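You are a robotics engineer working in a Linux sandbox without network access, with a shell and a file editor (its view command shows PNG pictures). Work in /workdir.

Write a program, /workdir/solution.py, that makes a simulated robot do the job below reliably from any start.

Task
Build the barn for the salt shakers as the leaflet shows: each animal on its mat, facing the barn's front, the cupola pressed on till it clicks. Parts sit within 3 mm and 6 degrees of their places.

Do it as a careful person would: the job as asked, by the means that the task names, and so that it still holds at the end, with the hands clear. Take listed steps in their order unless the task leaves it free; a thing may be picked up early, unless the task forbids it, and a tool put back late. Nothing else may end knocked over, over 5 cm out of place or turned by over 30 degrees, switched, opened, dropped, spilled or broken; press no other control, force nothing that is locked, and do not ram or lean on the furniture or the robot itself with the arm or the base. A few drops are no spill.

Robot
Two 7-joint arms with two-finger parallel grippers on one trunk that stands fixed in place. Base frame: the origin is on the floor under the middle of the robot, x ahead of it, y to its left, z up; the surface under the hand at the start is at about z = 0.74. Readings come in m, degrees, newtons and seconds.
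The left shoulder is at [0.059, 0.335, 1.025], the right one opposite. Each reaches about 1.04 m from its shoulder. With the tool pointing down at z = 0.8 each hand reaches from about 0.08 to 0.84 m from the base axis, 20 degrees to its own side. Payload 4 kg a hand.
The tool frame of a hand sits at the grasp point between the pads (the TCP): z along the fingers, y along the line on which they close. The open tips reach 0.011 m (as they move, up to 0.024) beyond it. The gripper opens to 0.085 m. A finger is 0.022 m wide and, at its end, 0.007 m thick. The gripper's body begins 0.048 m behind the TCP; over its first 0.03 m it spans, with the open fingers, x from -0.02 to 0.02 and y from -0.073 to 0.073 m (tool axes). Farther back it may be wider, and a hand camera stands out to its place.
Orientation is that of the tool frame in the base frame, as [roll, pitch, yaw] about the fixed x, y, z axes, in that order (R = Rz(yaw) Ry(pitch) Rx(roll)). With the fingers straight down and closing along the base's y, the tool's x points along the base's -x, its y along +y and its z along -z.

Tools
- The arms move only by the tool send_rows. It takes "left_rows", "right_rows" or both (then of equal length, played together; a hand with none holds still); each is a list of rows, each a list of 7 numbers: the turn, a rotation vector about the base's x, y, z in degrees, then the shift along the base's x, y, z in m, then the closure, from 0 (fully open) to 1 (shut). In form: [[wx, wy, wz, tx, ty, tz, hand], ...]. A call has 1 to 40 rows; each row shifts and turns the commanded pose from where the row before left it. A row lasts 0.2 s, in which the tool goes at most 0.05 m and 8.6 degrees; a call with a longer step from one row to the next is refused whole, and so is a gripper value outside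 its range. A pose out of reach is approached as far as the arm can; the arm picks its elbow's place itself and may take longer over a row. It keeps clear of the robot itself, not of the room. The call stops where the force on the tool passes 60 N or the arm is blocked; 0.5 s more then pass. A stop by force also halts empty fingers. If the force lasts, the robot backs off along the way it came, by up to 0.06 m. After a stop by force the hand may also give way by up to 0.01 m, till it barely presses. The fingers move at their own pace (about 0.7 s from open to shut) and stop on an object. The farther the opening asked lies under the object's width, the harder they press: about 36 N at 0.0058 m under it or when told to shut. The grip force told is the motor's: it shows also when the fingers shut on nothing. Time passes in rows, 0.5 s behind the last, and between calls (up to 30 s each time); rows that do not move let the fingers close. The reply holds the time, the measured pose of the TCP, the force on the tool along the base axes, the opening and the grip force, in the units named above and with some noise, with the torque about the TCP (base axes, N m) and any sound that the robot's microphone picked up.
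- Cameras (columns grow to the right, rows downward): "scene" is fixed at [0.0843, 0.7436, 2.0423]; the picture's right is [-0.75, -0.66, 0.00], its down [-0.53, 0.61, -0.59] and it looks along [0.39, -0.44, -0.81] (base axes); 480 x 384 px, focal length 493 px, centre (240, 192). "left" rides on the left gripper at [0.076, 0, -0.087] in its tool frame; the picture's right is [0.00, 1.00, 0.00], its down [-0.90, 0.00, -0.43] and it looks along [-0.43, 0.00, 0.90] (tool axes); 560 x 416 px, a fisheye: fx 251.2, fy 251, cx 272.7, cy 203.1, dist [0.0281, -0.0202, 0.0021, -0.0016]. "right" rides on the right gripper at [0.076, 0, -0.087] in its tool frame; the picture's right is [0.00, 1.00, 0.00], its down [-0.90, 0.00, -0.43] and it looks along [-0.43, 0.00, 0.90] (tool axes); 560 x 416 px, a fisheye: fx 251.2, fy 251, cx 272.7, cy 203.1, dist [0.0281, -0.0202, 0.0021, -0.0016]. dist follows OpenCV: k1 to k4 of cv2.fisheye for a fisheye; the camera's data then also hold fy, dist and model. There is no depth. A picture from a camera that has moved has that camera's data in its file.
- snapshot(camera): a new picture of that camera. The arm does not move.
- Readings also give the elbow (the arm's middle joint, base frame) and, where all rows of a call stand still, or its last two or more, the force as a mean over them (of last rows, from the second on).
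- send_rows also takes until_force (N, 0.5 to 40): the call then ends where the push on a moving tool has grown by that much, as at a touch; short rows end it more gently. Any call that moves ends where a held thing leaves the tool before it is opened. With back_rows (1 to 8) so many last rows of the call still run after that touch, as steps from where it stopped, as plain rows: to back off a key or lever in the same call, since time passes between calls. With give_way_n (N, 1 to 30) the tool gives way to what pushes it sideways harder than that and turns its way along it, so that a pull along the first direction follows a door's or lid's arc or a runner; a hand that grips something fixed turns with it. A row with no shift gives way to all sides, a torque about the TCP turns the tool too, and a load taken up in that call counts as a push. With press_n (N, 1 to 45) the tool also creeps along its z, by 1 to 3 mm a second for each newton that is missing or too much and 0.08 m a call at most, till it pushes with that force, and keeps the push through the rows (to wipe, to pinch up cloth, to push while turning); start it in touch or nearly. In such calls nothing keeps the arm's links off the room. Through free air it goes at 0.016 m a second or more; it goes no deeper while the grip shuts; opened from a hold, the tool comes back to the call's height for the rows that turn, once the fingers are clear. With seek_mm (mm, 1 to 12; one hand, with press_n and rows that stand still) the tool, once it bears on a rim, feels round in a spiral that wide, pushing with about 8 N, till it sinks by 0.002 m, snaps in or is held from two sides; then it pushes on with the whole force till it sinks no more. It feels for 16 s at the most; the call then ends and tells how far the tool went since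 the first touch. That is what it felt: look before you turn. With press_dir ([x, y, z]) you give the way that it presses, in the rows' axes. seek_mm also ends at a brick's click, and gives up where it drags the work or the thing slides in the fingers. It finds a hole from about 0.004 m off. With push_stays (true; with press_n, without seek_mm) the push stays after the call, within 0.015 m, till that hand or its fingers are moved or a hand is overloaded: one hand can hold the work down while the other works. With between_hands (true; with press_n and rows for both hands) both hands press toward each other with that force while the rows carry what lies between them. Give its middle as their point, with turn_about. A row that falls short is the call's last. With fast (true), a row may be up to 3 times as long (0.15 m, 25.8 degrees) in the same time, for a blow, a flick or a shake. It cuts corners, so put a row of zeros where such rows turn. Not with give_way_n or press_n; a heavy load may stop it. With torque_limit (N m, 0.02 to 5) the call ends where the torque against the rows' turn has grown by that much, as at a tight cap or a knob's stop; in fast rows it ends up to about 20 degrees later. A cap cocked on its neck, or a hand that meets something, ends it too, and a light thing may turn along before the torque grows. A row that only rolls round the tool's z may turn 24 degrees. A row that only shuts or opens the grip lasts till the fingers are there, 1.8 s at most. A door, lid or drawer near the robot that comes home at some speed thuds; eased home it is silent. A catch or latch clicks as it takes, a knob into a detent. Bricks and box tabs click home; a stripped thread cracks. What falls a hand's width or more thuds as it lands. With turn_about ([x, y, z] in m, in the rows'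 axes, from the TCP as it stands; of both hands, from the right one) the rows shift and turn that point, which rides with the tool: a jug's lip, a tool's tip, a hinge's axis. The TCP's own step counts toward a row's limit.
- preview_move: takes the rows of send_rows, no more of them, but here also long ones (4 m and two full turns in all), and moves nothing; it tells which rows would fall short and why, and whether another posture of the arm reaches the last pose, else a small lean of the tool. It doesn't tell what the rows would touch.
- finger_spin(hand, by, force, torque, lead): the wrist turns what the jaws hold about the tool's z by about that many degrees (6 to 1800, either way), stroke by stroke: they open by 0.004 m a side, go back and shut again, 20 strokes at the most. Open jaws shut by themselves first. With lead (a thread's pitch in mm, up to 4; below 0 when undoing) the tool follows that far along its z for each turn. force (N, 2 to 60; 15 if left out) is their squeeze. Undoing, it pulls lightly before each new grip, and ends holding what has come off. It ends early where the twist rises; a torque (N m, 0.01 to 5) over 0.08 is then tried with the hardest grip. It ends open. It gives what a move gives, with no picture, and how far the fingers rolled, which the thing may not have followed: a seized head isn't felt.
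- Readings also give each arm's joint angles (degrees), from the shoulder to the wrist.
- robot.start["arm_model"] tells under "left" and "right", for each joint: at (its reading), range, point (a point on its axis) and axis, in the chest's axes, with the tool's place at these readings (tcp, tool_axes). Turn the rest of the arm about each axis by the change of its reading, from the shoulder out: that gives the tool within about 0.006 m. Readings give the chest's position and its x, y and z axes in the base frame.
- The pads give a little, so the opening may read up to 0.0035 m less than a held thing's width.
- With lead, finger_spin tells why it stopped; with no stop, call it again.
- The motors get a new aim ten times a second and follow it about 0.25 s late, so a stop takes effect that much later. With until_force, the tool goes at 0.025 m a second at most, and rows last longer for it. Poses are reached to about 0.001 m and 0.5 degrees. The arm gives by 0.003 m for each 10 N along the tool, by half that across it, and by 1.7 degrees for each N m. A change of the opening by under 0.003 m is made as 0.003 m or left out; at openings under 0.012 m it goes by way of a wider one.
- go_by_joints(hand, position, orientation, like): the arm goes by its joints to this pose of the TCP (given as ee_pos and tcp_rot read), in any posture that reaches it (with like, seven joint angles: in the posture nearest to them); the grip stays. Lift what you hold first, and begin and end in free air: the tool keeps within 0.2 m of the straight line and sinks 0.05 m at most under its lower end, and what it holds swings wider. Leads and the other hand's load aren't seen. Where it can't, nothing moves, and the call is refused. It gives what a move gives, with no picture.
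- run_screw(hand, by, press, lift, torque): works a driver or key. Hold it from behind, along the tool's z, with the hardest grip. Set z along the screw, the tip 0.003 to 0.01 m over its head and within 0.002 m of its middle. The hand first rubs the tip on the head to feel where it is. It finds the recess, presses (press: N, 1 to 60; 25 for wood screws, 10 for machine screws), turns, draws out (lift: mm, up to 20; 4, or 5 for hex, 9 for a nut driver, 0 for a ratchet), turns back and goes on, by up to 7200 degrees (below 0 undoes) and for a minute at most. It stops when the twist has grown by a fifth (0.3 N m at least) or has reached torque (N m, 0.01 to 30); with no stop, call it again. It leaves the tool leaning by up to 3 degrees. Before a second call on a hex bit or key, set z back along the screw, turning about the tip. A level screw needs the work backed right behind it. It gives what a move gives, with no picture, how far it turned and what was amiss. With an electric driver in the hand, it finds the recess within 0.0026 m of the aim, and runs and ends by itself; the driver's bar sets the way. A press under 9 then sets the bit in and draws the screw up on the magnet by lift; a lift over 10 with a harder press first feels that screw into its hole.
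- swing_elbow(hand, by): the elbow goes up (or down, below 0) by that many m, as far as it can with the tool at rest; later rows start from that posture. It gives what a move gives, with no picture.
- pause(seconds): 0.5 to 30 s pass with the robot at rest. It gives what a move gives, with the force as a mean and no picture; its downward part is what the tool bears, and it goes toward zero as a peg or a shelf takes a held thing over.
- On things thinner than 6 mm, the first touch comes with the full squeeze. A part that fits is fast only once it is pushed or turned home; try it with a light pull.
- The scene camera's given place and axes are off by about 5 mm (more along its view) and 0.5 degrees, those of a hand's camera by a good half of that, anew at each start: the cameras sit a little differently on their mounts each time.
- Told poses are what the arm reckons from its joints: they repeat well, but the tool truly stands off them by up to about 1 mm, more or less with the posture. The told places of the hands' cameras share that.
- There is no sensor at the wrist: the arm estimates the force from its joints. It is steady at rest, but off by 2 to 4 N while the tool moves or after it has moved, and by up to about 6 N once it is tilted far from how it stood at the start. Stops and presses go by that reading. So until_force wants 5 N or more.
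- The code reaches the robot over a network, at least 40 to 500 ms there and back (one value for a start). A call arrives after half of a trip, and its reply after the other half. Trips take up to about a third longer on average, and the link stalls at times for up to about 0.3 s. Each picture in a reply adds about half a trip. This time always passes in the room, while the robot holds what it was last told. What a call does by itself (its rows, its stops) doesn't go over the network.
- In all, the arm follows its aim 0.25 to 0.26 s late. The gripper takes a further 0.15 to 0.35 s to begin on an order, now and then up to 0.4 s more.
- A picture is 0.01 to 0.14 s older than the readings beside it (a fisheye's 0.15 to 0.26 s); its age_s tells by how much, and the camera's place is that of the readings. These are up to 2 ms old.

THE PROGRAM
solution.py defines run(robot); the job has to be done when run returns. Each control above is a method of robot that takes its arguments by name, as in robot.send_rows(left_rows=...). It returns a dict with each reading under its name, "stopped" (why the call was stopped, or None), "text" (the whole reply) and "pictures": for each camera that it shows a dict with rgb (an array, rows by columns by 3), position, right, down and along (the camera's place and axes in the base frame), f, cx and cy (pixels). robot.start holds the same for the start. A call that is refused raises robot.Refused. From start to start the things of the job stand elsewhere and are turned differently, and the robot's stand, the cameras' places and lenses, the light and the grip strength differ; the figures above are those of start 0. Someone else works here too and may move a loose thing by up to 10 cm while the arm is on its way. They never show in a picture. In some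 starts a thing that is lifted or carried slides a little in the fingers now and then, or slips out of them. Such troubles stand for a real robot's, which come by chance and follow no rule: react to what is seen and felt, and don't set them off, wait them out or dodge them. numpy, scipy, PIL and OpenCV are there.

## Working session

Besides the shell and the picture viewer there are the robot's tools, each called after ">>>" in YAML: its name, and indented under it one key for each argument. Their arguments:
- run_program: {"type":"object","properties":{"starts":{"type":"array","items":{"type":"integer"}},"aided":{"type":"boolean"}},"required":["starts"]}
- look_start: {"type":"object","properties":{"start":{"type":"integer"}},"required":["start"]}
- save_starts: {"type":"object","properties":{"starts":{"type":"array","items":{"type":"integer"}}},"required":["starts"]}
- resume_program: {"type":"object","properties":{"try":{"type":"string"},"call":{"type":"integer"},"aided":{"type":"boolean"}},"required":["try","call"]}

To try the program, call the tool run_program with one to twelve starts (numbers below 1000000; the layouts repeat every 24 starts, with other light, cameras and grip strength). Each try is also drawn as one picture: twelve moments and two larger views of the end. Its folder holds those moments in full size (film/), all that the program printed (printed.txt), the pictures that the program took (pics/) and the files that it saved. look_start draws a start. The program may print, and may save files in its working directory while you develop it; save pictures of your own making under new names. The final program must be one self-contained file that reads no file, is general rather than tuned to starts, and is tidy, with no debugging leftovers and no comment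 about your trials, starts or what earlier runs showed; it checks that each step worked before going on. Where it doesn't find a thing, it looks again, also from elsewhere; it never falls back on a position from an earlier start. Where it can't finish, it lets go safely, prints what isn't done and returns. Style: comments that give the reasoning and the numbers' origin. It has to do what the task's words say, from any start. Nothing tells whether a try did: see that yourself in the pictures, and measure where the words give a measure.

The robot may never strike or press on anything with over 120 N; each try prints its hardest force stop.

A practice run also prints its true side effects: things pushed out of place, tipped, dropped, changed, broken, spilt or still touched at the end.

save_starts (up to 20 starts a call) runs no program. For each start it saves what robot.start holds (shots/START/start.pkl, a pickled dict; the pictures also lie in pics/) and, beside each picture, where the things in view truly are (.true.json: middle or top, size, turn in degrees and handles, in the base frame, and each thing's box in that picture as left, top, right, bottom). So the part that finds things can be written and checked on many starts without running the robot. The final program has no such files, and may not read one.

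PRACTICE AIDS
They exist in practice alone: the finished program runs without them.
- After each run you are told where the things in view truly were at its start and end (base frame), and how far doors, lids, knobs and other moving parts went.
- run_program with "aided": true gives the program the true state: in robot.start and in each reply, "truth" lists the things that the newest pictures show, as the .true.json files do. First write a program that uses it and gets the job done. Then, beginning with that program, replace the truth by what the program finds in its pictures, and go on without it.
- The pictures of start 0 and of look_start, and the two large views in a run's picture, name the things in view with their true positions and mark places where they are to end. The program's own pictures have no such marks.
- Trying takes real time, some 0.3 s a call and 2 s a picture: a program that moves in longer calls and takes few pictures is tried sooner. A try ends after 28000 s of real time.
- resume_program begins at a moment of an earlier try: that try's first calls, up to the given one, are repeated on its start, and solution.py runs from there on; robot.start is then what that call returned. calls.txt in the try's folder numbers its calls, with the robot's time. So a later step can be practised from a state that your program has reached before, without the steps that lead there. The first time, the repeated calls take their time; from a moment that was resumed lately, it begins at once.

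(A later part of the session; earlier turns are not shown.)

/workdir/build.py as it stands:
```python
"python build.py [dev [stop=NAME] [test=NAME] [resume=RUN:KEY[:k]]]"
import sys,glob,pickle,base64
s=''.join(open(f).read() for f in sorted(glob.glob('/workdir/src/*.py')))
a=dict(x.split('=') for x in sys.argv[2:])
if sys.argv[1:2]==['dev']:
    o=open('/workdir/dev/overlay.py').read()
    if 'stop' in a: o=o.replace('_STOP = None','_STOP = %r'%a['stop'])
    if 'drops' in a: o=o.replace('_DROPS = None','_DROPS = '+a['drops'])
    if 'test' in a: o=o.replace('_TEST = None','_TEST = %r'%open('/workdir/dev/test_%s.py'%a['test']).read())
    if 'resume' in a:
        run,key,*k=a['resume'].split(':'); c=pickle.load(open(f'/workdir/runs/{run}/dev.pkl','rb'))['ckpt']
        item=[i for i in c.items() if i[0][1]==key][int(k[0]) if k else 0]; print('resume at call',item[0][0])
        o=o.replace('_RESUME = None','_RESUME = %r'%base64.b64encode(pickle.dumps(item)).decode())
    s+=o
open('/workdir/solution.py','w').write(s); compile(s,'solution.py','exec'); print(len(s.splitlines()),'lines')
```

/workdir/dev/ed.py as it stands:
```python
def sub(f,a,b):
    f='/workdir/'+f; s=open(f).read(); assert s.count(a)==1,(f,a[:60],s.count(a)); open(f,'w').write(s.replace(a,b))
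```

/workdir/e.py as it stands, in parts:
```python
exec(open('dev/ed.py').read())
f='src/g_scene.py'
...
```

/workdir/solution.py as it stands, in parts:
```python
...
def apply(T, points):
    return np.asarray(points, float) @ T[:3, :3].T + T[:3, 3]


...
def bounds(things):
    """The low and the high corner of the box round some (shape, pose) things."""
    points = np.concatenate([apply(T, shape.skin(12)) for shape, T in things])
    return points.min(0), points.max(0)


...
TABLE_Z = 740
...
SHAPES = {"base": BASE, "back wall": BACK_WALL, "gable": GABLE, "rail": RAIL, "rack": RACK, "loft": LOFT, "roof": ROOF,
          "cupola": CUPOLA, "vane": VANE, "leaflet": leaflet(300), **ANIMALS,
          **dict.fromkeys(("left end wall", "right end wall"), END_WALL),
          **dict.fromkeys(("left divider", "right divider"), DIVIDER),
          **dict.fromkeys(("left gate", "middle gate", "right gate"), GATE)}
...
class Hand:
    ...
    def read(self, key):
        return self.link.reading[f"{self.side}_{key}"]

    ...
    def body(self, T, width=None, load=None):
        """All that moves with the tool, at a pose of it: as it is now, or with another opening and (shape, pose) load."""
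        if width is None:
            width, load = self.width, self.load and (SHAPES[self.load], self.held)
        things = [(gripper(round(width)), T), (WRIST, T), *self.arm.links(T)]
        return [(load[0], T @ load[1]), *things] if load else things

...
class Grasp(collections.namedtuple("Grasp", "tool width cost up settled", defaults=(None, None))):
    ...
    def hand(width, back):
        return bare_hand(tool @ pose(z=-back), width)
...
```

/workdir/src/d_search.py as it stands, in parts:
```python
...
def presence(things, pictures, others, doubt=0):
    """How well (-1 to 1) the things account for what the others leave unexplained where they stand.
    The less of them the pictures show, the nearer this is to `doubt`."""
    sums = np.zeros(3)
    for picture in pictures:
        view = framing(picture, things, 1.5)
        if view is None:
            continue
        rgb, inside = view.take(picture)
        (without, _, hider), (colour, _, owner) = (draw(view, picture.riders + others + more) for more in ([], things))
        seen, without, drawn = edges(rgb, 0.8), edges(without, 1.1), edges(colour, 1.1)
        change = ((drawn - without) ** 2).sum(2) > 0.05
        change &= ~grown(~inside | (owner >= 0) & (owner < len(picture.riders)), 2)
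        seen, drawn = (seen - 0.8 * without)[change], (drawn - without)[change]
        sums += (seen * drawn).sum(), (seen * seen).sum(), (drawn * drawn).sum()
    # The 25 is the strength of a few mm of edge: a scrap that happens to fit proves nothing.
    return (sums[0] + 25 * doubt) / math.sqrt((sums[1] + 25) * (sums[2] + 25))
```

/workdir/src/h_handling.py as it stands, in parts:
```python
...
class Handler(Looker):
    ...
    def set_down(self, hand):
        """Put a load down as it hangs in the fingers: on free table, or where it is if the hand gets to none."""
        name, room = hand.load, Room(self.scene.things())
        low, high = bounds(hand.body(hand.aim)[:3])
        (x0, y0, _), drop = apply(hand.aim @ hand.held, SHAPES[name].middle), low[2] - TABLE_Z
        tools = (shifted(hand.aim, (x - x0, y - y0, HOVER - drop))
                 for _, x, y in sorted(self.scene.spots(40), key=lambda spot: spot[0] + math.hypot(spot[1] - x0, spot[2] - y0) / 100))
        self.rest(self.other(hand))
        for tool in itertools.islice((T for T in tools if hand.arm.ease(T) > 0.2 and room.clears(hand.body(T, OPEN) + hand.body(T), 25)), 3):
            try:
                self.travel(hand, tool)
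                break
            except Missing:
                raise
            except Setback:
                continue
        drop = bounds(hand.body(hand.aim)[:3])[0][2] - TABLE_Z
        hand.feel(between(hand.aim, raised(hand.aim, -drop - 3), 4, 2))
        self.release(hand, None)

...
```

```bash
cd /workdir; tail -c +29001 src/h_handling.py; cat src/i_task.py | head -c 22000
```

```text
       self.find(setback.name)
        self.hitches += 1
        holder = next((hand for hand in self.hands if hand.load), None)
        if holder is None:
            return
        name, _, _, _, origin = self.errand
        if self.hitches > (5 if origin else 3):
            self.set_down(holder)
            raise Missing(name, "had to be put down")
        if self.hitches > 3:        # back where it came from, it can be taken anew
            self.errand = Errand(name, Plan(0, holder, holder.grasp, 0), *origin, origin)
        self.deliver()


# ----------------------------------------------------------------------------
# The job.
# ----------------------------------------------------------------------------

Step = collections.namedtuple("Step", "support places")


def step(support, x, y, z, yaws=(0,)):
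    return Step(support, [pose(x, y, z, yaw) for yaw in yaws])


LOFT_Z = WALL_HIGH + LOFT_THICK
EITHER_WAY, CROSSWISE, ANY_WAY = (0, 180), (90, -90), range(0, 360, 20)
# The leaflet's steps in their order: what a part stands on, its place in the base's
# frame (x to the right seen from the front, y to the back) and the yaws that fit.
STEPS = {"back wall": step("base", 0, BACK_Y, 0),
         "right end wall": step("base", SIDE, MAT_Y, 0, CROSSWISE),
         "left end wall": step("base", -SIDE, MAT_Y, 0, CROSSWISE),
         "cow": step("base", -STALL, MAT_Y, 0),
         "pig": step("base", 0, MAT_Y, 0),
         "rabbit": step("base", STALL, MAT_Y, 0),
         "right divider": step("base", STALL / 2, MAT_Y, 0, CROSSWISE),
         "left divider": step("base", -STALL / 2, MAT_Y, 0, CROSSWISE),
         "right gate": step("base", STALL, GATE_Y, 0),
         "middle gate": step("base", 0, GATE_Y, 0),
         "left gate": step("base", -STALL, GATE_Y, 0),
         "loft": step("base", 0, MAT_Y, LOFT_Z, EITHER_WAY),
         "gable": step("loft", 0, MAT_Y + LOFT_SLOT_Y, LOFT_Z),
         "hen": step("loft", -LOFT_MAT, MAT_Y, LOFT_Z),
         "owl": step("loft", LOFT_MAT, MAT_Y, LOFT_Z),
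         "rail": step("loft", 0, MAT_Y - LOFT_SLOT_Y, LOFT_Z),
         "roof": step("loft", 0, MAT_Y, LOFT_Z, EITHER_WAY),
         "cupola": step("roof", 0, MAT_Y, LOFT_Z + PLINTH, ANY_WAY),
         "vane": step("cupola", 0, MAT_Y, LOFT_Z + PLINTH + CUPOLA_HIGH)}

# The animals that each of these parts shuts in.
SHUT_IN = {"loft": ("cow", "pig", "rabbit"), "roof": ("hen", "owl")}

TOLERANCE = (3, 6)          # from the task
BARN = Shape(box(296, 132, (-20, 130), RED))        # the room that the barn will take near the table
EASY = 2.8                  # the cost of a carry up to which no better way is looked for


def after(name):
    return list(STEPS)[list(STEPS).index(name) + 1:]


def in_the_way(name, T, site):
    return not Room([(BARN, site)]).clears([(SHAPES[name], T)], ELBOW_ROOM)


def handy(hands, scene, name, T, site):
    """Whether a thing at T is out of the way, and can be fetched with ease when the barn has grown up to its turn."""
    if in_the_way(name, T, site):
        return False
    before = [part for part in STEPS if part not in (name, *after(name))]
    built = [(BASE, site), *((SHAPES[part], site @ STEPS[part].places[0]) for part in before)]
    room, goals = Room([TABLE, *built, *scene.things([name, "base", *before])]), [site @ place for place in STEPS[name].places]
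    if name == "vane":      # it only has to be picked up, by a hand whose fellow can take it from there
        hands = [giver for giver, taker in (hands, hands[::-1]) if Carry([taker], name, goals[0], goals, room).direct()]
        goals = [T]
    plan = Carry(hands, name, T, goals, room).direct()
    return plan is not None and plan.cost < EASY


def parkings(hands, scene, name, site):
    """For one free spot after another, the poses in which a small thing would be handy there."""
    x0, y0, _ = scene.poses[name][:3, 3]
    spots = sorted(scene.spots(22, [name], [(BARN, site)]), key=lambda spot: spot[0] + math.hypot(spot[1] - x0, spot[2] - y0) / 400)
    for _, x, y in spots[:30]:
        places = [pose(x, y, yaw=heading(site) + turn) @ rest for turn in (0, 90, 180, 270) for rest in RESTS[name]]
        yield from filter(None, [[T for T in places if handy(hands, scene, name, T, site)]])


def sites(scene):
    """Places to build at, best first: facing the robot, where both hands reach all of the barn, with little to clear away."""
    here, fixed = scene.poses["base"], Room(scene.things(("base", *SMALL)))
    small = [Room([(SHAPES[name], scene.poses[name])]) for name in SMALL if name in scene.poses]
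    rated = []
    for site in [here, *(pose(x, y, here[2, 3], yaw) for x in range(470, 671, 20) for y in range(-100, 101, 15)
                         for yaw in range(-120, -59, 10))]:
        x, y, turn = site[0, 3], site[1, 3], wrap(heading(site) + 90)
        cost = ((x - 560) / 55) ** 2 + (y / 70) ** 2 + (turn / 25) ** 2 + (site is not here)
        gap = fixed.gap([(BARN, site)], 40) if cost < 7 else 0
        if gap > 12:
            crowd = sum(not thing.clears([(BARN, site)], ELBOW_ROOM) for thing in small)
            rated.append((cost + ((40 - gap) / 15) ** 2 + 0.6 * crowd, len(rated), site))
    kept = []
    for _, _, site in sorted(rated):
        if not any(within(site, other, 40, 25) for other in kept):
            kept.append(site)
    return kept


def plan_site(hands, scene):
    """Where to build, and which small things are to wait where."""
    for site in sites(scene)[:8]:
        future, moves = scene.copy(), []
        for name in SMALL:
            if name not in future.poses or future.fallen(name) or handy(hands, future, name, future.poses[name], site):
                continue
            for places in parkings(hands, future, name, site):
                plan = Carry(hands, name, future.poses[name], places, future.room([name])).direct()
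                if plan and plan.cost < EASY:
                    future.add(name, places[plan.goal])
                    moves.append((name, places[plan.goal]))
                    break
            if in_the_way(name, future.poses[name], site):
                break
        else:
            return site, moves
    raise Setback("there is no room to build the barn within reach")


class Builder(Handler):
    """Each step is passed over once it is done, so that after a setback the job is simply begun again."""

    def __init__(self, robot):
        super().__init__(robot)
        self.job, self.done = None, set()
        self.stowings, self.shovings = collections.Counter(), collections.Counter()

    def survey(self):
        for hand in self.hands:
            hand.rise()
        for hand in self.hands:
            hand.unfold()
        pictures = self.overview()
        for name in RESTS:
            centre, reach = TABLE_MIDDLE, 800
            if name == "leaflet" and "rack" in self.scene.poses:
                # It is only in the way where it stands close behind the rack; farther off, the table's edges mimic it.
                centre, reach = apply(self.scene.poses["rack"], (0, 330, 0))[:2], 300
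            if name not in self.scene.poses:
                seen, T = self.scene.search(name, pictures, centre, reach)
                if seen >= THERE:
                    self.scene.enter(name, T)
        # A small thing may be hidden behind another for now, but these are too large for that.
        for name in ("rack", "base", "loft", "roof"):
            if name not in self.scene.poses:
                raise Setback(f"the {name} is nowhere to be seen")

    def lay_base(self):
        """Clear a site and bring the base there, with a halt on the way if one hand cannot do it in one go."""
        scene = self.scene
        site, moves = plan_site(self.hands, scene)
        if site is scene.poses["base"]:
            site = None
        for name, place in moves:
            self.carry(name, lambda: [place])
        if site is None:
            return
        room = scene.room(["base"])
        if Carry(self.hands, "base", scene.poses["base"], [site], room).direct() is None:
            halts = [pose(x, y, site[2, 3], yaw) for x in (560, 600, 640, 700) for y in (-40, 0, 40) for yaw in range(0, 360, 20)]
            halts = [T for T in halts if room.clears([(BASE, raised(T, 20))], 15)]
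            self.carry("base", lambda: halts)
        self.carry("base", lambda: [site])

    def nearest_place(self, name):
        """The place of a part that is nearest to where it is, and how far off it is, as a share of the tolerance."""
        base, T, middle = self.scene.poses["base"], self.scene.poses[name], pose(*SHAPES[name].middle)
        places = [base @ place for place in STEPS[name].places]
        if name == "cupola":
            places = [places[0] @ pose(yaw=heading(inv(places[0]) @ T))]
        return min(((place, max(np.divide(apart(place @ middle, T @ middle), TOLERANCE))) for place in places), key=lambda p: p[1])

    def in_place(self, name):
        """Tabs leave no play, but an animal or the vane is set again unless it is right by more than the
        measuring errs (1 mm, 2 degrees). After three tries a near miss is left, and told at the end."""
        tries = self.deliveries[name, STEPS[name].support]
        limit = 2.5 if tries >= 3 else 0.67 if tries < 2 and name in (*ANIMALS, "vane") else 1
        return name in self.scene.poses and self.nearest_place(name)[1] <= limit

    def stow(self, name):
        """Bring a part to where it can wait and be fetched well: to its slots in the rack, or onto free table. Tell whether that could be done."""
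        scene = self.scene
        if name in RACK_PLACES:
            support, options = "rack", [lambda: [scene.rack_place(name)]]
        else:
            support, options = None, (places.copy for places in itertools.islice(parkings(self.hands, scene, name, scene.poses["base"]), 0, 12, 4))
        for goals in options if self.stowings[name] < 3 else ():
            plan = self.plan(name, goals())
            if plan:
                self.stowings[name] += 1
                self.carry(name, goals, support, plan)
                return True
        return False

    def height(self, name):
        return apply(self.scene.poses[name], SHAPES[name].middle)[2]

    def strays(self, names):
        """Of these parts, the topmost first, those that are knocked out of their slots or have got in the barn's way."""
        poses = self.scene.poses
        return sorted((name for name in names if name in poses and not self.scene.supports[name] and (
            name in RACK_PLACES or name in SMALL and in_the_way(name, poses[name], poses["base"]))), key=self.height, reverse=True)

    def hindrances(self, name):
        """What to stow if a part has no way to its place: strays, the part itself,
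        small things close beside it, and then later plates that already stand there."""
        scene, site = self.scene, self.scene.poses["base"]
        yield from self.strays(after(name))
        if scene.fallen(name) and name in (*SMALL, *RACK_PLACES) or name in SMALL and not handy(self.hands, scene, name, scene.poses[name], site):
            yield name
        itself = Room([(SHAPES[name], scene.poses[name])])
        yield from (other for other in after(name) if other in SMALL and other in scene.poses and not scene.supports[other]
                    and not itself.clears([(SHAPES[other], scene.poses[other])], ELBOW_ROOM))
        yield from (part for part in reversed(after(name)) if part in RACK_PLACES and scene.supports[part] == STEPS[part].support
                    and any(within(scene.poses[part], T, 70, 181) for T in (scene.poses[name], site @ STEPS[name].places[0])))

    def make_way(self, name):
        """Do one thing that may give a part a way to its place; tell whether there was any."""
        if any(map(self.stow, self.hindrances(name))):
            return True
        self.shovings[name] += 1
        return not self.scene.supports[name] and self.shovings[name] <= 5 and self.shove(name)

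    def audit(self, names):
        """See that some animals have not been brushed since they were set; look closer at any that seems to have moved."""
        poses = self.scene.poses
        pictures = self.look_round([(SHAPES[name], poses[name]) for name in names], 2)
        for name in names:
            earlier = inv(poses["base"]) @ poses[name]
            self.inspect(name, pictures)
            if within(poses["base"] @ earlier, poses[name], 1.5, 3):
                poses[name] = poses["base"] @ earlier
            else:
                self.inspect(name, self.look_round([(SHAPES[name], poses[name])], 2))
            if not self.in_place(name):
                raise Setback(f"the {name} has been pushed out of its place")

    def fit_in(self, name):
        scene, (support, places) = self.scene, STEPS[name]

        def goals():
            return [scene.poses["base"] @ place for place in places]
        if name not in scene.poses:
            self.find(name)
        if not self.in_place(name):
            for stray in self.strays(after(name)):
                if not scene.fallen(name) or self.height(stray) > self.height(name):
                    self.stow(stray)
            if name in SHUT_IN:
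                self.audit(SHUT_IN[name])
            while not (plan := self.plan(name, goals())) and self.make_way(name):
                pass
            # At the last, a way will do on which the fingers may just graze a neighbour.
            self.carry(name, goals, support, plan or self.plan(name, goals(), least=0))
        if not self.in_place(name):
            raise Setback(f"the {name} is not quite in its place")
        place, error = self.nearest_place(name)
        scene.supports[name] = support
        if error <= 1 and name not in (*ANIMALS, "vane"):
            scene.poses[name] = place       # its slots hold it more exactly than it can be measured

    def click_on(self):
        """Press the cupola over its peg's catch. That takes some 20 N, at which it
        would slide in a grip, so the shut fingertips push on its top."""
        def tool(yaw, lean):
            # Leaning, the tips push with the outer edge of one finger, which is 6.6 thick.
            top = pose(*apply(self.scene.poses["cupola"], (0, 0, CUPOLA_HIGH)), yaw, roll=lean)
            return top @ pose(y=6.6 * np.sign(lean), z=tip_reach(0)) @ DOWN

        def cost(hand, stance):
            return effort(hand.arm, tool(*stance)) + abs(stance[1]) / 25 + apart(hand.aim, tool(*stance))[1] / 500
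        stances = itertools.product(range(0, 360, 30), range(-24, 25, 6))
        hand, stance = min(itertools.product(self.hands, stances), key=lambda option: cost(*option))
        self.rest(self.other(hand))
        self.travel(hand, raised(tool(*stance), 25), 0)
        self.confirm("cupola", [self.picture(hand)])
        clicks = self.link.clicks
        hand.move(raised(tool(*stance), 10), 5)
        hand.feel(between(hand.aim, raised(tool(*stance), -3), 2, 2))
        for force in (30, 38, 45):
            hand.press(force)
            if self.link.clicks > clicks:
                break
        else:
            print("The cupola was pressed on with 45 N, but no click was heard.")
        # The push leaves the commanded pose up to 30 under the tool.
        hand.send(between(hand.aim, raised(hand.aim, 50), 5, 2))
        hand.aim = hand.pose

    def once(self, job, work):
        self.job = job
        if job not in self.done:
            work()
            self.done.add(job)

    def assemble(self):
        self.once("search for the parts", self.survey)
        self.once("base", self.lay_base)
        for name in STEPS:
            self.job = name
            self.fit_in(name)
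            if name == "cupola":
                self.once("cupola's click", self.click_on)

    def build(self):
        setback, setbacks = None, collections.Counter()
        while setbacks[self.job] < 14:
            try:
                if setback:
                    self.recover(setback)
                self.assemble()
                break
            except Setback as new:
                print(f"Setback with the {self.job}: {new}.")
                setback = new
                setbacks[self.job] += 1
            except Lost as loss:
                print(f"Giving up: {loss}.")
                break
        for hand in self.hands:
            with contextlib.suppress(Setback):
                if hand.load:
                    self.set_down(hand)
        for hand in self.hands:
            with contextlib.suppress(Setback):
                self.withdraw(hand)
        left = [name for name in STEPS if "base" not in self.scene.poses or name not in self.scene.poses
                or self.nearest_place(name)[1] > 1] + ["cupola's click"] * ("cupola's click" not in self.done)
        print("Not done: the " + ", the ".join(left) + "." if left else "The barn is built.")


def run(robot):
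    Builder(robot).build()
```

```bash
cd /workdir; python build.py; python - <<'E'
import ast,re,collections
s=open('solution.py').read(); t=ast.parse(s)
names=collections.Counter(re.findall(r'[A-Za-z_][A-Za-z_0-9]*',s))
for n in ast.walk(t):
    if isinstance(n,(ast.FunctionDef,ast.ClassDef)) and names[n.name]<2: print('unused def',n.name)
    if isinstance(n,ast.Name) and isinstance(n.ctx,ast.Store) and names[n.id]<2: print('unused var',n.id,n.lineno)
    if isinstance(n,ast.alias) and names[(n.asname or n.name).split('.')[0]]<2: print('unused import',n.name)
    if isinstance(n,ast.FunctionDef):
        src=ast.get_source_segment(s,n); c=collections.Counter(re.findall(r'[A-Za-z_][A-Za-z_0-9]*',src))
        for a in n.args.args:
            if c[a.arg]<2 and a.arg!='self': print('unused arg',n.name,a.arg)
        for m in ast.walk(n):
            if isinstance(m,ast.Name) and isinstance(m.ctx,ast.Store) and c[m.id]<2 and m.id!='_': print('unused local',n.name,m.id)
print(max(map(len,s.splitlines())), sum(len(l)>130 for l in s.splitlines()))
E
grep -n "open(\|pickle\|truth\|print(" solution.py; cp -r src src_024
```

```text
2589 lines
unused local presence hider
unused local set_down high
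unused var hider 850
148 27
2541:            print("The cupola was pressed on with 45 N, but no click was heard.")
2570:                print(f"Setback with the {self.job}: {new}.")
2574:                print(f"Giving up: {loss}.")
2585:        print("Not done: the " + ", the ".join(left) + "." if left else "The barn is built.")
```

```bash
cd /workdir; python - <<'E'
exec(open('dev/ed.py').read())
sub('src/d_search.py',"(without, _, hider), (colour, _, owner)","(without, _, _), (colour, _, owner)")
sub('src/h_handling.py',"""        low, high = bounds(hand.body(hand.aim)[:3])
        (x0, y0, _), drop = apply(hand.aim @ hand.held, SHAPES[name].middle), low[2] - TABLE_Z
""","""        x0, y0, _ = apply(hand.aim @ hand.held, SHAPES[name].middle)
        drop = bounds(hand.body(hand.aim)[:3])[0][2] - TABLE_Z
""")
E
python build.py; rm -r src_024; cp -r src src_024; cp solution.py src_024/solution_clean.py; python dev/mock.py 3 | tail -1
```

```text
2589 lines
3 OK base [ 590.   35.  760. -100.] moves 22 oneview 0 sim 1085s calls 328 pics 149 cpu 25s [(3.7, 'vane*')]
```

>>> run_program:
  starts: [80,81,82,83,84,85,86,87,88,89,90,91]

```text
start 80: the program ran to its end; ended at 1410 s after 520 calls; force stops 0; side effects: none; picture: runs/024_start80/film.png
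truly, at the start (base frame, m): barn base middle [0.561, 0.073, 0.75], turned -92.0 degrees; back wall middle [0.693, 0.423, 0.796], turned -102.0 degrees; end wall middle [0.606, 0.498, 0.8], turned -102.0 degrees; end wall middle [0.584, 0.39, 0.8], turned -102.0 degrees; stall divider middle [0.558, 0.508, 0.776], turned -102.0 degrees; stall divider middle [0.535, 0.4, 0.776], turned -102.0 degrees; stall gate middle [0.518, 0.56, 0.765], turned -102.0 degrees; stall gate middle [0.497, 0.464, 0.765], turned -102.0 degrees; stall gate middle [0.477, 0.369, 0.765], turned -102.0 degrees; barn gable middle [0.644, 0.434, 0.805], turned -102.0 degrees; loft rail middle [0.448, 0.475, 0.762], turned -102.0 degrees; loft floor middle [0.49, -0.24, 0.76], turned -90.0 degrees; barn roof middle [0.743, -0.275, 0.819], turned -32.0 degrees; weather vane middle [0.703, 0.065, 0.745], turned 47.0 degrees; farm cow shaker middle [0.436, 0.076, 0.77], turned 114.0 degrees; farm pig shaker middle [0.424, 0.165, 0.759], turned -146.0 degrees
truly, at the end (base frame, m): barn base middle [0.561, 0.073, 0.75], turned -92.0 degrees; back wall middle [0.608, 0.07, 0.8], turned -92.0 degrees; end wall middle [0.571, 0.197, 0.804], turned 178.0 degrees; end wall middle [0.561, -0.052, 0.804], turned -2.0 degrees; stall divider middle [0.568, 0.114, 0.78], turned 177.0 degrees; stall divider middle [0.564, 0.031, 0.78], turned 178.0 degrees; stall gate middle [0.525, 0.158, 0.769], turned -92.0 degrees; stall gate middle [0.522, 0.075, 0.769], turned -93.0 degrees; stall gate middle [0.518, -0.008, 0.769], turned -93.0 degrees; barn gable middle [0.605, 0.071, 0.911], turned -93.0 degrees; loft rail middle [0.529, 0.074, 0.868], turned -92.0 degrees; loft floor middle [0.567,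 0.072, 0.87], turned -92.0 degrees; barn roof middle [0.566, 0.071, 0.931], turned -92.0 degrees; weather vane middle [0.566, 0.071, 1.044], turned -92.0 degrees; farm cow shaker middle [0.563, 0.157, 0.79], turned -92.0 degrees; farm pig shaker middle [0.562, 0.073, 0.779], turned -92.0 degrees
Setback with the cow: the cow is not quite in its place.
Setback with the vane: the vane sits so in the fingers that the other hand cannot take it.
Setback with the vane: the vane sits so in the fingers that the other hand cannot take it.
Setback with the vane: the vane sits so in the fingers that the other hand cannot take it.
Setback with the vane: the vane sits so in the fingers that the other hand cannot take it.
Setback with the vane: the vane has swung so far in the fingers that they would knock something.
Setback with the vane: the vane has swung so far in the fingers that they would knock something.
Setback with the vane: the vane had to be put down.
The barn is built.

start 81: the program ran to its end; ended at 1506 s after 571 calls; force stops 0; side effects: none; picture: runs/024_start81/film.png
truly, at the start (base frame, m): barn base middle [0.73, -0.06, 0.75], turned -179.0 degrees; back wall middle [0.781, 0.347, 0.796], turned -108.0 degrees; end wall middle [0.703, 0.43, 0.8], turned -108.0 degrees; end wall middle [0.669, 0.325, 0.8], turned -108.0 degrees; stall divider middle [0.656, 0.445, 0.776], turned -108.0 degrees; stall divider middle [0.622, 0.341, 0.776], turned -108.0 degrees; stall gate middle [0.621, 0.502, 0.765], turned -108.0 degrees; stall gate middle [0.591, 0.409, 0.765], turned -108.0 degrees; stall gate middle [0.561, 0.315, 0.765], turned -108.0 degrees; barn gable middle [0.734, 0.362, 0.805], turned -108.0 degrees; loft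 rail middle [0.544, 0.424, 0.762], turned -108.0 degrees; loft floor middle [0.597, -0.323, 0.76], turned -90.0 degrees; barn roof middle [0.783, -0.391, 0.819], turned 85.0 degrees; weather vane middle [0.72, 0.121, 0.745], turned -104.0 degrees; farm cow shaker middle [0.645, 0.088, 0.77], turned -120.0 degrees; farm pig shaker middle [0.563, 0.047, 0.759], turned -68.0 degrees
truly, at the end (base frame, m): barn base middle [0.532, 0.005, 0.75], turned -90.0 degrees; back wall middle [0.578, 0.006, 0.8], turned -90.0 degrees; end wall middle [0.536, 0.13, 0.804], turned -180.0 degrees; end wall middle [0.537, -0.119, 0.804], turned 0.0 degrees; stall gate middle [0.492, 0.088, 0.769], turned -90.0 degrees; stall gate middle [0.493, 0.005, 0.769], turned -90.0 degrees; stall gate middle [0.493, -0.078, 0.769], turned -89.0 degrees; loft rail middle [0.5, 0.006, 0.868], turned -90.0 degrees; loft floor middle [0.537, 0.006, 0.87], turned 90.0 degrees; barn roof middle [0.537, 0.006, 0.931], turned 90.0 degrees; weather vane middle [0.538, 0.005, 1.044], turned -90.0 degrees; farm hen shaker middle [0.536, 0.046, 0.893], turned -89.0 degrees; farm owl shaker middle [0.538, -0.034, 0.896], turned -90.0 degrees; cupola middle [0.537, 0.006, 1.019], turned -69.0 degrees
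Setback with the hen: the hen is not quite in its place.
The barn is built.

start 82: the program ran to its end; ended at 1380 s after 513 calls; force stops 0; side effects: none; picture: runs/024_start82/film.png
truly, at the start (base frame, m): barn base middle [0.758, -0.12, 0.75], turned -147.0 degrees; back wall middle [0.806, 0.23, 0.796], turned -93.0 degrees; end wall middle [0.709, 0.291, 0.8], turned -93.0 degrees; end wall middle [0.703, 0.181, 0.8], turned -93.0 degrees; stall divider middle [0.659, 0.294, 0.776], turned -93.0 degrees; stall divider middle [0.653, 0.184, 0.776], turned -93.0 degrees; stall gate middle [0.612, 0.34, 0.765], turned -93.0 degrees; stall gate middle [0.606, 0.242, 0.765], turned -93.0 degrees; stall gate middle [0.6, 0.144, 0.765], turned -93.0 degrees; barn gable middle [0.756, 0.233, 0.805], turned -93.0 degrees; loft rail middle [0.556, 0.245, 0.762], turned -93.0 degrees; loft floor middle [0.625, -0.433, 0.76], turned -89.0 degrees; barn roof middle [0.844, -0.413, 0.819], turned 139.0 degrees; weather vane middle [0.477, 0.17, 0.745], turned -80.0 degrees; farm cow shaker middle [0.495, -0.095, 0.77], turned -81.0 degrees; farm pig shaker middle [0.539, 0.014, 0.759], turned -16.0 degrees
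truly, at the end (base frame, m): barn base middle [0.61, -0.085, 0.75], turned -90.0 degrees; back wall middle [0.657, -0.086, 0.8], turned -90.0 degrees; end wall middle [0.615, 0.039, 0.804], turned -180.0 degrees; end wall middle [0.616, -0.21, 0.804], turned 0.0 degrees; stall divider middle [0.615, -0.044, 0.78], turned -180.0 degrees; stall divider middle [0.616, -0.127, 0.78], turned 0.0 degrees; stall gate middle [0.571, -0.003, 0.769], turned -91.0 degrees; stall gate middle [0.571, -0.085, 0.769], turned -90.0 degrees; stall gate middle [0.571, -0.169, 0.769], turned -90.0 degrees; barn gable middle [0.654, -0.086, 0.911], turned -90.0 degrees; loft rail middle [0.578, -0.086, 0.868], turned -90.0 degrees; loft floor middle [0.616, -0.085, 0.87], turned -90.0 degrees; barn roof middle [0.616, -0.085, 0.931], turned -90.0 degrees; weather vane middle [0.617, -0.085, 1.044], turned -91.0 degrees; farm cow shaker middle [0.611, -0.004, 0.79], turned -91.0 degrees; farm pig shaker middle [0.611, -0.086, 0.779], turned -91.0 degrees
Setback with the rabbit: the rabbit is not where it was.
The barn is built.

start 83: the program ran to its end; ended at 1385 s after 549 calls; force stops 0; side effects: none; picture: runs/024_start83/film.png
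truly, at the start (base frame, m): barn base middle [0.667, -0.066, 0.75], turned 3.0 degrees; back wall middle [0.662, 0.3, 0.796], turned -88.0 degrees; end wall middle [0.561, 0.353, 0.8], turned -88.0 degrees; end wall middle [0.564, 0.243, 0.8], turned -88.0 degrees; stall divider middle [0.511, 0.351, 0.776], turned -88.0 degrees; stall divider middle [0.514, 0.241, 0.776], turned -88.0 degrees; stall gate middle [0.46, 0.393, 0.765], turned -88.0 degrees; stall gate middle [0.462, 0.295, 0.765], turned -88.0 degrees; stall gate middle [0.465, 0.197, 0.765], turned -88.0 degrees; barn gable middle [0.612, 0.299, 0.805], turned -88.0 degrees; loft rail middle [0.412, 0.293, 0.762], turned -88.0 degrees; loft floor middle [0.5, -0.377, 0.76], turned -92.0 degrees; barn roof middle [0.671, -0.283, 0.819], turned -105.0 degrees; weather vane middle [0.339, 0.371, 0.745], turned 24.0 degrees; farm cow shaker middle [0.431, -0.01, 0.77], turned -116.0 degrees; farm pig shaker middle [0.525, 0.066, 0.759], turned -61.0 degrees
truly, at the end (base frame, m): barn base middle [0.551, -0.024, 0.75], turned -90.0 degrees; back wall middle [0.598, -0.025, 0.8], turned -89.0 degrees; end wall middle [0.556, 0.1, 0.804], turned -179.0 degrees; end wall middle [0.558, -0.149, 0.804], turned -180.0 degrees; stall divider middle [0.556, 0.017, 0.78], turned 1.0 degrees; stall divider middle [0.557, -0.066, 0.78], turned -179.0 degrees; stall gate middle [0.512, 0.058, 0.769], turned -90.0 degrees; stall gate middle [0.512, -0.024, 0.769], turned -90.0 degrees; stall gate middle [0.513, -0.107, 0.769], turned -90.0 degrees; barn gable middle [0.595, -0.024, 0.911], turned -90.0 degrees; loft rail middle [0.519, -0.025, 0.868], turned -90.0 degrees; loft floor middle [0.557, -0.025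, 0.87], turned -90.0 degrees; barn roof middle [0.557, -0.025, 0.931], turned -90.0 degrees; weather vane middle [0.558, -0.026, 1.044], turned -89.0 degrees; farm cow shaker middle [0.55, 0.059, 0.79], turned -90.0 degrees; farm pig shaker middle [0.552, -0.024, 0.779], turned -90.0 degrees
Setback with the loft: the loft let the fingers close to 0 mm, not to 10.
Setback with the vane: the vane has shifted in the fingers.
The barn is built.

start 84: the program ran to its end; ended at 1564 s after 554 calls; force stops 0; side effects: none; picture: runs/024_start84/film.png
truly, at the start (base frame, m): barn base middle [0.776, 0.067, 0.75], turned -5.0 degrees; back wall middle [0.706, 0.394, 0.796], turned -90.0 degrees; end wall middle [0.606, 0.449, 0.8], turned -90.0 degrees; end wall middle [0.606, 0.339, 0.8], turned -90.0 degrees; stall divider middle [0.556, 0.449, 0.776], turned -90.0 degrees; stall divider middle [0.556, 0.339, 0.776], turned -90.0 degrees; stall gate middle [0.506, 0.492, 0.765], turned -90.0 degrees; stall gate middle [0.506, 0.394, 0.765], turned -90.0 degrees; stall gate middle [0.506, 0.296, 0.765], turned -90.0 degrees; barn gable middle [0.656, 0.394, 0.805], turned -90.0 degrees; loft rail middle [0.456, 0.394, 0.762], turned -90.0 degrees; loft floor middle [0.533, -0.24, 0.76], turned -91.0 degrees; barn roof middle [0.787, -0.188, 0.819], turned 76.0 degrees; weather vane middle [0.409, 0.298, 0.745], turned -151.0 degrees; farm cow shaker middle [0.549, -0.011, 0.77], turned 74.0 degrees; farm pig shaker middle [0.452, 0.078, 0.759], turned 119.0 degrees
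truly, at the end (base frame, m): barn base middle [0.569, 0.079, 0.75], turned -91.0 degrees; back wall middle [0.616, 0.078, 0.8], turned -91.0 degrees; end wall middle [0.576, 0.204, 0.804], turned 179.0 degrees; end wall middle [0.573, -0.045, 0.804], turned -1.0 degrees; stall divider middle [0.574, 0.038, 0.78], turned 179.0 degrees; stall gate middle [0.531, 0.163, 0.769], turned -91.0 degrees; stall gate middle [0.53, 0.08, 0.769], turned -91.0 degrees; stall gate middle [0.529, -0.003, 0.769], turned -91.0 degrees; loft rail middle [0.536, 0.079, 0.868], turned -91.0 degrees; loft floor middle [0.574, 0.079, 0.87], turned 89.0 degrees; barn roof middle [0.574, 0.079, 0.931], turned 89.0 degrees; weather vane middle [0.575, 0.078, 1.044], turned -91.0 degrees; cupola middle [0.574, 0.079, 1.019], turned 167.0 degrees; parts holder middle [0.58, 0.394, 0.748], turned -90.0 degrees
The barn is built.

start 85: the program ran to its end; ended at 1404 s after 569 calls; force stops 0; side effects: none; picture: runs/024_start85/film.png
truly, at the start (base frame, m): barn base middle [0.69, 0.06, 0.75], turned -176.0 degrees; back wall middle [0.662, 0.432, 0.796], turned -91.0 degrees; end wall middle [0.562, 0.489, 0.8], turned -91.0 degrees; end wall middle [0.561, 0.379, 0.8], turned -91.0 degrees; stall divider middle [0.512, 0.489, 0.776], turned -91.0 degrees; stall divider middle [0.511, 0.379, 0.776], turned -91.0 degrees; stall gate middle [0.463, 0.533, 0.765], turned -91.0 degrees; stall gate middle [0.462, 0.435, 0.765], turned -91.0 degrees; stall gate middle [0.461, 0.337, 0.765], turned -91.0 degrees; barn gable middle [0.612, 0.433, 0.805], turned -91.0 degrees; loft rail middle [0.412, 0.435, 0.762], turned -91.0 degrees; loft floor middle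 [0.527, -0.357, 0.76], turned 90.0 degrees; barn roof middle [0.792, -0.31, 0.819], turned 164.0 degrees; weather vane middle [0.469, 0.113, 0.745], turned 26.0 degrees; farm cow shaker middle [0.423, 0.043, 0.77], turned -88.0 degrees; farm pig shaker middle [0.504, 0.187, 0.759], turned -69.0 degrees
truly, at the end (base frame, m): barn base middle [0.57, 0.004, 0.75], turned -100.0 degrees; back wall middle [0.616, -0.004, 0.8], turned -100.0 degrees; end wall middle [0.597, 0.126, 0.804], turned 170.0 degrees; end wall middle [0.554, -0.119, 0.804], turned -10.0 degrees; stall divider middle [0.583, 0.044, 0.78], turned -10.0 degrees; stall divider middle [0.569, -0.037, 0.78], turned 170.0 degrees; stall gate middle [0.547, 0.093, 0.769], turned -100.0 degrees; stall gate middle [0.531, 0.011, 0.769], turned -100.0 degrees; stall gate middle [0.518, -0.071, 0.769], turned -100.0 degrees; barn gable middle [0.614, -0.004, 0.911], turned -100.0 degrees; loft rail middle [0.539, 0.009, 0.868], turned -100.0 degrees; loft floor middle [0.576, 0.003, 0.87], turned -100.0 degrees; barn roof middle [0.577, 0.003, 0.931], turned -100.0 degrees; weather vane middle [0.576, 0.002, 1.044], turned -100.0 degrees; farm cow shaker middle [0.586, 0.088, 0.79], turned -100.0 degrees; farm pig shaker middle [0.572, 0.004, 0.779], turned -99.0 degrees
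Setback with the right end wall: the right end wall has slipped out of the fingers.
Setback with the cow: the cow is not quite in its place.
The barn is built.

start 86: the program ran to its end; ended at 1624 s after 622 calls; force stops 0; side effects: none; picture: runs/024_start86/film.png
truly, at the start (base frame, m): barn base middle [0.746, -0.06, 0.75], turned -9.0 degrees; back wall middle [0.732, 0.311, 0.796], turned -86.0 degrees; end wall middle [0.628, 0.359, 0.8], turned -86.0 degrees; end wall middle [0.636, 0.249, 0.8], turned -86.0 degrees; stall divider middle [0.578, 0.355, 0.776], turned -86.0 degrees; stall divider middle [0.586, 0.246, 0.776], turned -86.0 degrees; stall gate middle [0.525, 0.395, 0.765], turned -86.0 degrees; stall gate middle [0.532, 0.297, 0.765], turned -86.0 degrees; stall gate middle [0.539, 0.199, 0.765], turned -86.0 degrees; barn gable middle [0.682, 0.308, 0.805], turned -86.0 degrees; loft rail middle [0.482, 0.294, 0.762], turned -86.0 degrees; loft floor middle [0.61, -0.357, 0.76], turned -85.0 degrees; barn roof middle [0.898, -0.276, 0.819], turned 179.0 degrees; weather vane middle [0.51, 0.061, 0.745], turned 174.0 degrees; farm cow shaker middle [0.61, 0.076, 0.77], turned -64.0 degrees; farm pig shaker middle [0.482, -0.005, 0.759], turned -104.0 degrees
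truly, at the end (base frame, m): barn base middle [0.609, -0.025, 0.75], turned -91.0 degrees; back wall middle [0.656, -0.026, 0.8], turned -91.0 degrees; end wall middle [0.616, 0.099, 0.804], turned 179.0 degrees; end wall middle [0.614, -0.15, 0.804], turned 179.0 degrees; stall divider middle [0.615, 0.016, 0.78], turned 179.0 degrees; stall divider middle [0.614, -0.067, 0.78], turned -1.0 degrees; stall gate middle [0.571, 0.058, 0.769], turned -91.0 degrees; stall gate middle [0.57, -0.025, 0.769], turned -90.0 degrees; stall gate middle [0.569, -0.109, 0.769], turned -91.0 degrees; loft floor middle [0.615, -0.026, 0.87], turned -91.0 degrees; barn roof middle [0.615, -0.026, 0.931], turned -90.0 degrees; weather vane middle [0.615, -0.027, 1.044], turned -90.0 degrees; farm rabbit shaker middle [0.611, -0.109, 0.796], turned -91.0 degrees; cupola middle [0.615, -0.026, 1.019], turned 126.0 degrees
Setback with the back wall: the left hand stays 2 mm and 0 degrees off its aim.
Setback with the cow: the cow is not quite in its place.
Setback with the left divider: the left divider is not where it was.
Setback with the middle gate: the middle gate has slipped out of the fingers.
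Setback with the middle gate: the middle gate has shifted in the fingers.
Setback with the middle gate: the middle gate sits so in the fingers that the other hand cannot take it.
Setback with the middle gate: the middle gate sits so in the fingers that the other hand cannot take it.
Setback with the middle gate: the middle gate sits so in the fingers that the other hand cannot take it.
Setback with the middle gate: the middle gate had to be put down.
The barn is built.

start 87: the program ran to its end; ended at 1175 s after 458 calls; force stops 0; side effects: none; picture: runs/024_start87/film.png
truly, at the start (base frame, m): barn base middle [0.56, -0.045, 0.75], turned -84.0 degrees; back wall middle [0.662, 0.27, 0.796], turned -96.0 degrees; end wall middle [0.568, 0.335, 0.8], turned -96.0 degrees; end wall middle [0.557, 0.226, 0.8], turned -96.0 degrees; stall divider middle [0.519, 0.34, 0.776], turned -96.0 degrees; stall divider middle [0.507, 0.231, 0.776], turned -96.0 degrees; stall gate middle [0.473, 0.388, 0.765], turned -96.0 degrees; stall gate middle [0.463, 0.291, 0.765], turned -96.0 degrees; stall gate middle [0.453, 0.193, 0.765], turned -96.0 degrees; barn gable middle [0.612, 0.275, 0.805], turned -96.0 degrees; loft rail middle [0.413, 0.296, 0.762], turned -96.0 degrees; loft floor middle [0.49, -0.392, 0.76], turned 87.0 degrees; barn roof middle [0.707, -0.353, 0.819], turned 77.0 degrees; weather vane middle [0.712, -0.127, 0.745], turned -17.0 degrees; farm cow shaker middle [0.38, -0.107, 0.77], turned 61.0 degrees; farm pig shaker middle [0.445, 0.085, 0.759], turned 6.0 degrees
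truly, at the end (base frame, m): barn base middle [0.56, -0.045, 0.75], turned -84.0 degrees; back wall middle [0.607, -0.04, 0.8], turned -84.0 degrees; end wall middle [0.553, 0.079, 0.804], turned 6.0 degrees; end wall middle [0.578, -0.168, 0.804], turned -174.0 degrees; stall divider middle [0.561, -0.004, 0.78], turned -174.0 degrees; stall divider middle [0.569, -0.085, 0.78], turned 6.0 degrees; stall gate middle [0.513, 0.034, 0.769], turned -84.0 degrees; stall gate middle [0.522, -0.049, 0.769], turned -84.0 degrees; stall gate middle [0.53, -0.131, 0.769], turned -84.0 degrees; barn gable middle [0.604, -0.04, 0.911], turned -84.0 degrees; loft rail middle [0.528, -0.048, 0.868], turned -84.0 degrees; loft floor middle [0.566, -0.044, 0.87], turned 96.0 degrees; barn roof middle [0.566, -0.045, 0.931], turned 96.0 degrees; weather vane middle [0.566, -0.046, 1.044], turned -85.0 degrees; farm cow shaker middle [0.553, 0.038, 0.79], turned -85.0 degrees; farm pig shaker middle [0.562, -0.044, 0.779], turned -84.0 degrees
The barn is built.

start 88: the program ran to its end; ended at 1576 s after 587 calls; force stops 0; side effects: none; picture: runs/024_start88/film.png
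truly, at the start (base frame, m): barn base middle [0.498, 0.05, 0.75], turned -91.0 degrees; back wall middle [0.615, 0.369, 0.796], turned -94.0 degrees; end wall middle [0.519, 0.431, 0.8], turned -94.0 degrees; end wall middle [0.512, 0.321, 0.8], turned -94.0 degrees; stall divider middle [0.47, 0.435, 0.776], turned -94.0 degrees; stall divider middle [0.462, 0.325, 0.776], turned -94.0 degrees; stall gate middle [0.423, 0.481, 0.765], turned -94.0 degrees; stall gate middle [0.416, 0.383, 0.765], turned -94.0 degrees; stall gate middle [0.409, 0.285, 0.765], turned -94.0 degrees; barn gable middle [0.566, 0.373, 0.805], turned -94.0 degrees; loft rail middle [0.366, 0.387, 0.762], turned -94.0 degrees; loft floor middle [0.432, -0.362, 0.76], turned 87.0 degrees; barn roof middle [0.628, -0.228, 0.819], turned -44.0 degrees; weather vane middle [0.622, 0.026, 0.745], turned 53.0 degrees; farm cow shaker middle [0.345, 0.053, 0.77], turned 82.0 degrees; farm pig shaker middle [0.365, 0.138, 0.759], turned 125.0 degrees
truly, at the end (base frame, m): barn base middle [0.49, 0.048, 0.75], turned -100.0 degrees; back wall middle [0.536, 0.04, 0.8], turned -100.0 degrees; end wall middle [0.517, 0.17, 0.804], turned 170.0 degrees; end wall middle [0.474, -0.075, 0.804], turned -10.0 degrees; stall gate middle [0.438, -0.026, 0.769], turned -99.0 degrees; loft rail middle [0.458, 0.053, 0.868], turned -99.0 degrees; loft floor middle [0.496, 0.047, 0.87], turned -100.0 degrees; barn roof middle [0.496, 0.048, 0.931], turned 80.0 degrees; weather vane middle [0.496, 0.046, 1.044], turned -98.0 degrees; cupola middle [0.496, 0.048, 1.019], turned 41.0 degrees; parts holder middle [0.491, 0.378, 0.748], turned -94.0 degrees
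Setback with the base: the fingers did not get down beside the base.
Setback with the rabbit: the rabbit is not where it was.
Setback with the left divider: the base is not where it was.
Setback with the hen: the hen is not quite in its place.
Setback with the owl: the owl is not where it was.
The barn is built.

start 89: the program ran to its end; ended at 1429 s after 518 calls; force stops 0; side effects: none; picture: runs/024_start89/film.png
truly, at the start (base frame, m): barn base middle [0.688, -0.128, 0.75], turned -176.0 degrees; back wall middle [0.673, 0.256, 0.796], turned -94.0 degrees; end wall middle [0.577, 0.317, 0.8], turned -94.0 degrees; end wall middle [0.57, 0.207, 0.8], turned -94.0 degrees; stall divider middle [0.527, 0.321, 0.776], turned -94.0 degrees; stall divider middle [0.52, 0.211, 0.776], turned -94.0 degrees; stall gate middle [0.48, 0.367, 0.765], turned -94.0 degrees; stall gate middle [0.474, 0.269, 0.765], turned -94.0 degrees; stall gate middle [0.467, 0.171, 0.765], turned -94.0 degrees; barn gable middle [0.623, 0.259, 0.805], turned -94.0 degrees; loft rail middle [0.424, 0.272, 0.762], turned -94.0 degrees; loft floor middle [0.525, -0.45, 0.76], turned -90.0 degrees; barn roof middle [0.79, -0.342, 0.819], turned -94.0 degrees; weather vane middle [0.409, -0.149, 0.745], turned 94.0 degrees; farm cow shaker middle [0.563, 0.038, 0.77], turned 32.0 degrees; farm pig shaker middle [0.482, -0.003, 0.759], turned -89.0 degrees
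truly, at the end (base frame, m): barn base middle [0.61, -0.069, 0.75], turned -90.0 degrees; back wall middle [0.657, -0.069, 0.8], turned -90.0 degrees; end wall middle [0.615, -0.194, 0.804], turned -180.0 degrees; stall divider middle [0.615, -0.028, 0.78], turned 0.0 degrees; stall divider middle [0.615, -0.111, 0.78], turned 0.0 degrees; stall gate middle [0.571, 0.014, 0.769], turned -90.0 degrees; stall gate middle [0.571, -0.069, 0.769], turned -90.0 degrees; stall gate middle [0.571, -0.153, 0.769], turned -90.0 degrees; loft rail middle [0.576, -0.069, 0.868], turned -90.0 degrees; loft floor middle [0.615, -0.069, 0.87], turned -90.0 degrees; barn roof middle [0.614, -0.068, 0.931], turned -90.0 degrees; weather vane middle [0.614, -0.07, 1.044], turned -90.0 degrees; farm rabbit shaker middle [0.614, -0.153, 0.796], turned -91.0 degrees; farm owl shaker middle [0.616, -0.108, 0.896], turned -91.0 degrees; cupola middle [0.614, -0.068, 1.019], turned -162.0 degrees
Setback with the cow: the cow is not quite in its place.
The barn is built.

start 90: the program ran to its end; ended at 1395 s after 567 calls; force stops 0; side effects: none; picture: runs/024_start90/film.png
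truly, at the start (base frame, m): barn base middle [0.739, -0.158, 0.75], turned -16.0 degrees; back wall middle [0.684, 0.226, 0.796], turned -87.0 degrees; end wall middle [0.581, 0.276, 0.8], turned -87.0 degrees; end wall middle [0.586, 0.166, 0.8], turned -87.0 degrees; stall divider middle [0.531, 0.274, 0.776], turned -87.0 degrees; stall divider middle [0.536, 0.164, 0.776], turned -87.0 degrees; stall gate middle [0.479, 0.314, 0.765], turned -87.0 degrees; stall gate middle [0.484, 0.217, 0.765], turned -87.0 degrees; stall gate middle [0.488, 0.119, 0.765], turned -87.0 degrees; barn gable middle [0.634, 0.224, 0.805], turned -87.0 degrees; loft rail middle [0.434, 0.214, 0.762], turned -87.0 degrees; loft floor middle [0.489, -0.397, 0.76], turned -89.0 degrees; barn roof middle [0.695, -0.402, 0.819], turned -35.0 degrees; weather vane middle [0.353, 0.219, 0.745], turned 2.0 degrees; farm cow shaker middle [0.52, -0.064, 0.77], turned -30.0 degrees; farm pig shaker middle [0.445, -0.04, 0.759], turned -87.0 degrees
truly, at the end (base frame, m): barn base middle [0.61, -0.098, 0.75], turned -80.0 degrees; back wall middle [0.656, -0.09, 0.8], turned -79.0 degrees; end wall middle [0.593, 0.025, 0.804], turned 11.0 degrees; end wall middle [0.638, -0.22, 0.804], turned -169.0 degrees; stall divider middle [0.607, -0.057, 0.78], turned -169.0 degrees; stall divider middle [0.623, -0.138, 0.78], turned -169.0 degrees; stall gate middle [0.557, -0.024, 0.769], turned -80.0 degrees; stall gate middle [0.572, -0.106, 0.769], turned -80.0 degrees; stall gate middle [0.587, -0.188, 0.769], turned -79.0 degrees; barn gable middle [0.653, -0.09, 0.911], turned -80.0 degrees; loft rail middle [0.578, -0.104, 0.868], turned -79.0 degrees; loft floor middle [0.616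, -0.097, 0.87], turned -79.0 degrees; barn roof middle [0.616, -0.098, 0.931], turned -79.0 degrees; weather vane middle [0.616, -0.098, 1.044], turned -79.0 degrees; farm cow shaker middle [0.595, -0.016, 0.79], turned -81.0 degrees; farm pig shaker middle [0.611, -0.099, 0.779], turned -79.0 degrees
Setback with the cow: the cow is not quite in its place.
Setback with the hen: the hen is not where it was.
The barn is built.

start 91: the program ran to its end; ended at 616 s after 206 calls; force stops 0; side effects: none; picture: runs/024_start91/film.png
truly, at the start (base frame, m): barn base middle [0.816, -0.072, 0.75], turned 77.0 degrees; back wall middle [0.761, 0.27, 0.796], turned -116.0 degrees; end wall middle [0.695, 0.362, 0.8], turned -116.0 degrees; end wall middle [0.647, 0.263, 0.8], turned -116.0 degrees; stall divider middle [0.649, 0.384, 0.776], turned -116.0 degrees; stall divider middle [0.602, 0.285, 0.776], turned -116.0 degrees; stall gate middle [0.623, 0.444, 0.765], turned -116.0 degrees; stall gate middle [0.581, 0.356, 0.765], turned -116.0 degrees; stall gate middle [0.538, 0.267, 0.765], turned -116.0 degrees; barn gable middle [0.716, 0.291, 0.805], turned -116.0 degrees; loft rail middle [0.536, 0.377, 0.762], turned -116.0 degrees; loft floor middle [0.594, -0.362, 0.76], turned -87.0 degrees; barn roof middle [0.77, -0.386, 0.819], turned -84.0 degrees; weather vane middle [0.636, 0.068, 0.745], turned 95.0 degrees; farm cow shaker middle [0.462, 0.001, 0.77], turned -87.0 degrees; farm pig shaker middle [0.505, 0.079, 0.759], turned -18.0 degrees
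truly, at the end (base frame, m): barn base middle [0.816, -0.072, 0.75], turned 77.0 degrees; back wall middle [0.761, 0.27, 0.796], turned -116.0 degrees; end wall middle [0.695, 0.362, 0.8], turned -116.0 degrees; end wall middle [0.647, 0.263, 0.8], turned -116.0 degrees; stall divider middle [0.649, 0.384, 0.776], turned -116.0 degrees; stall divider middle [0.602, 0.285, 0.776], turned -116.0 degrees; stall gate middle [0.623, 0.444, 0.765], turned -116.0 degrees; stall gate middle [0.581, 0.356, 0.765], turned -116.0 degrees; stall gate middle [0.538, 0.267, 0.765], turned -116.0 degrees; barn gable middle [0.716, 0.291, 0.805], turned -116.0 degrees; loft rail middle [0.536, 0.377, 0.762], turned -116.0 degrees; loft floor middle [0.594, -0.362, 0.76], turned -87.0 degrees; barn roof middle [0.77, -0.386, 0.819], turned -84.0 degrees; weather vane middle [0.447, 0.431, 0.745], turned -2.0 degrees; farm cow shaker middle [0.462, 0.001, 0.77], turned -87.0 degrees; farm pig shaker middle [0.505, 0.079, 0.759], turned -18.0 degrees
Setback with the base: the vane has swung so far in the fingers that they would knock something.
Setback with the base: the vane has swung so far in the fingers that they would knock something.
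Setback with the base: the vane has swung so far in the fingers that they would knock something.
Setback with the base: the vane has swung so far in the fingers that they would knock something.
Setback with the base: the vane has swung so far in the fingers that they would knock something.
Setback with the base: the vane has swung so far in the fingers that they would knock something.
Setback with the base: the vane has swung so far in the fingers that they would knock something.
Setback with the base: the vane has swung so far in the fingers that they would knock something.
Setback with the base: the vane has swung so far in the fingers that they would knock something.
Setback with the base: the vane has swung so far in the fingers that they would knock something.
Setback with the base: the vane had to be put down.
Setback with the base: the vane has swung so far in the fingers that they would knock something.
Setback with the base: the vane has swung so far in the fingers that they would knock something.
Setback with the base: the vane has swung so far in the fingers that they would knock something.
Not done: the back wall, the right end wall, the left end wall, the cow, the pig, the rabbit, the right divider, the left divider, the right gate, the middle gate, the left gate, the loft, the gable, the hen, the owl, the rail, the roof, the cupola, the vane, the cupola's click.
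```

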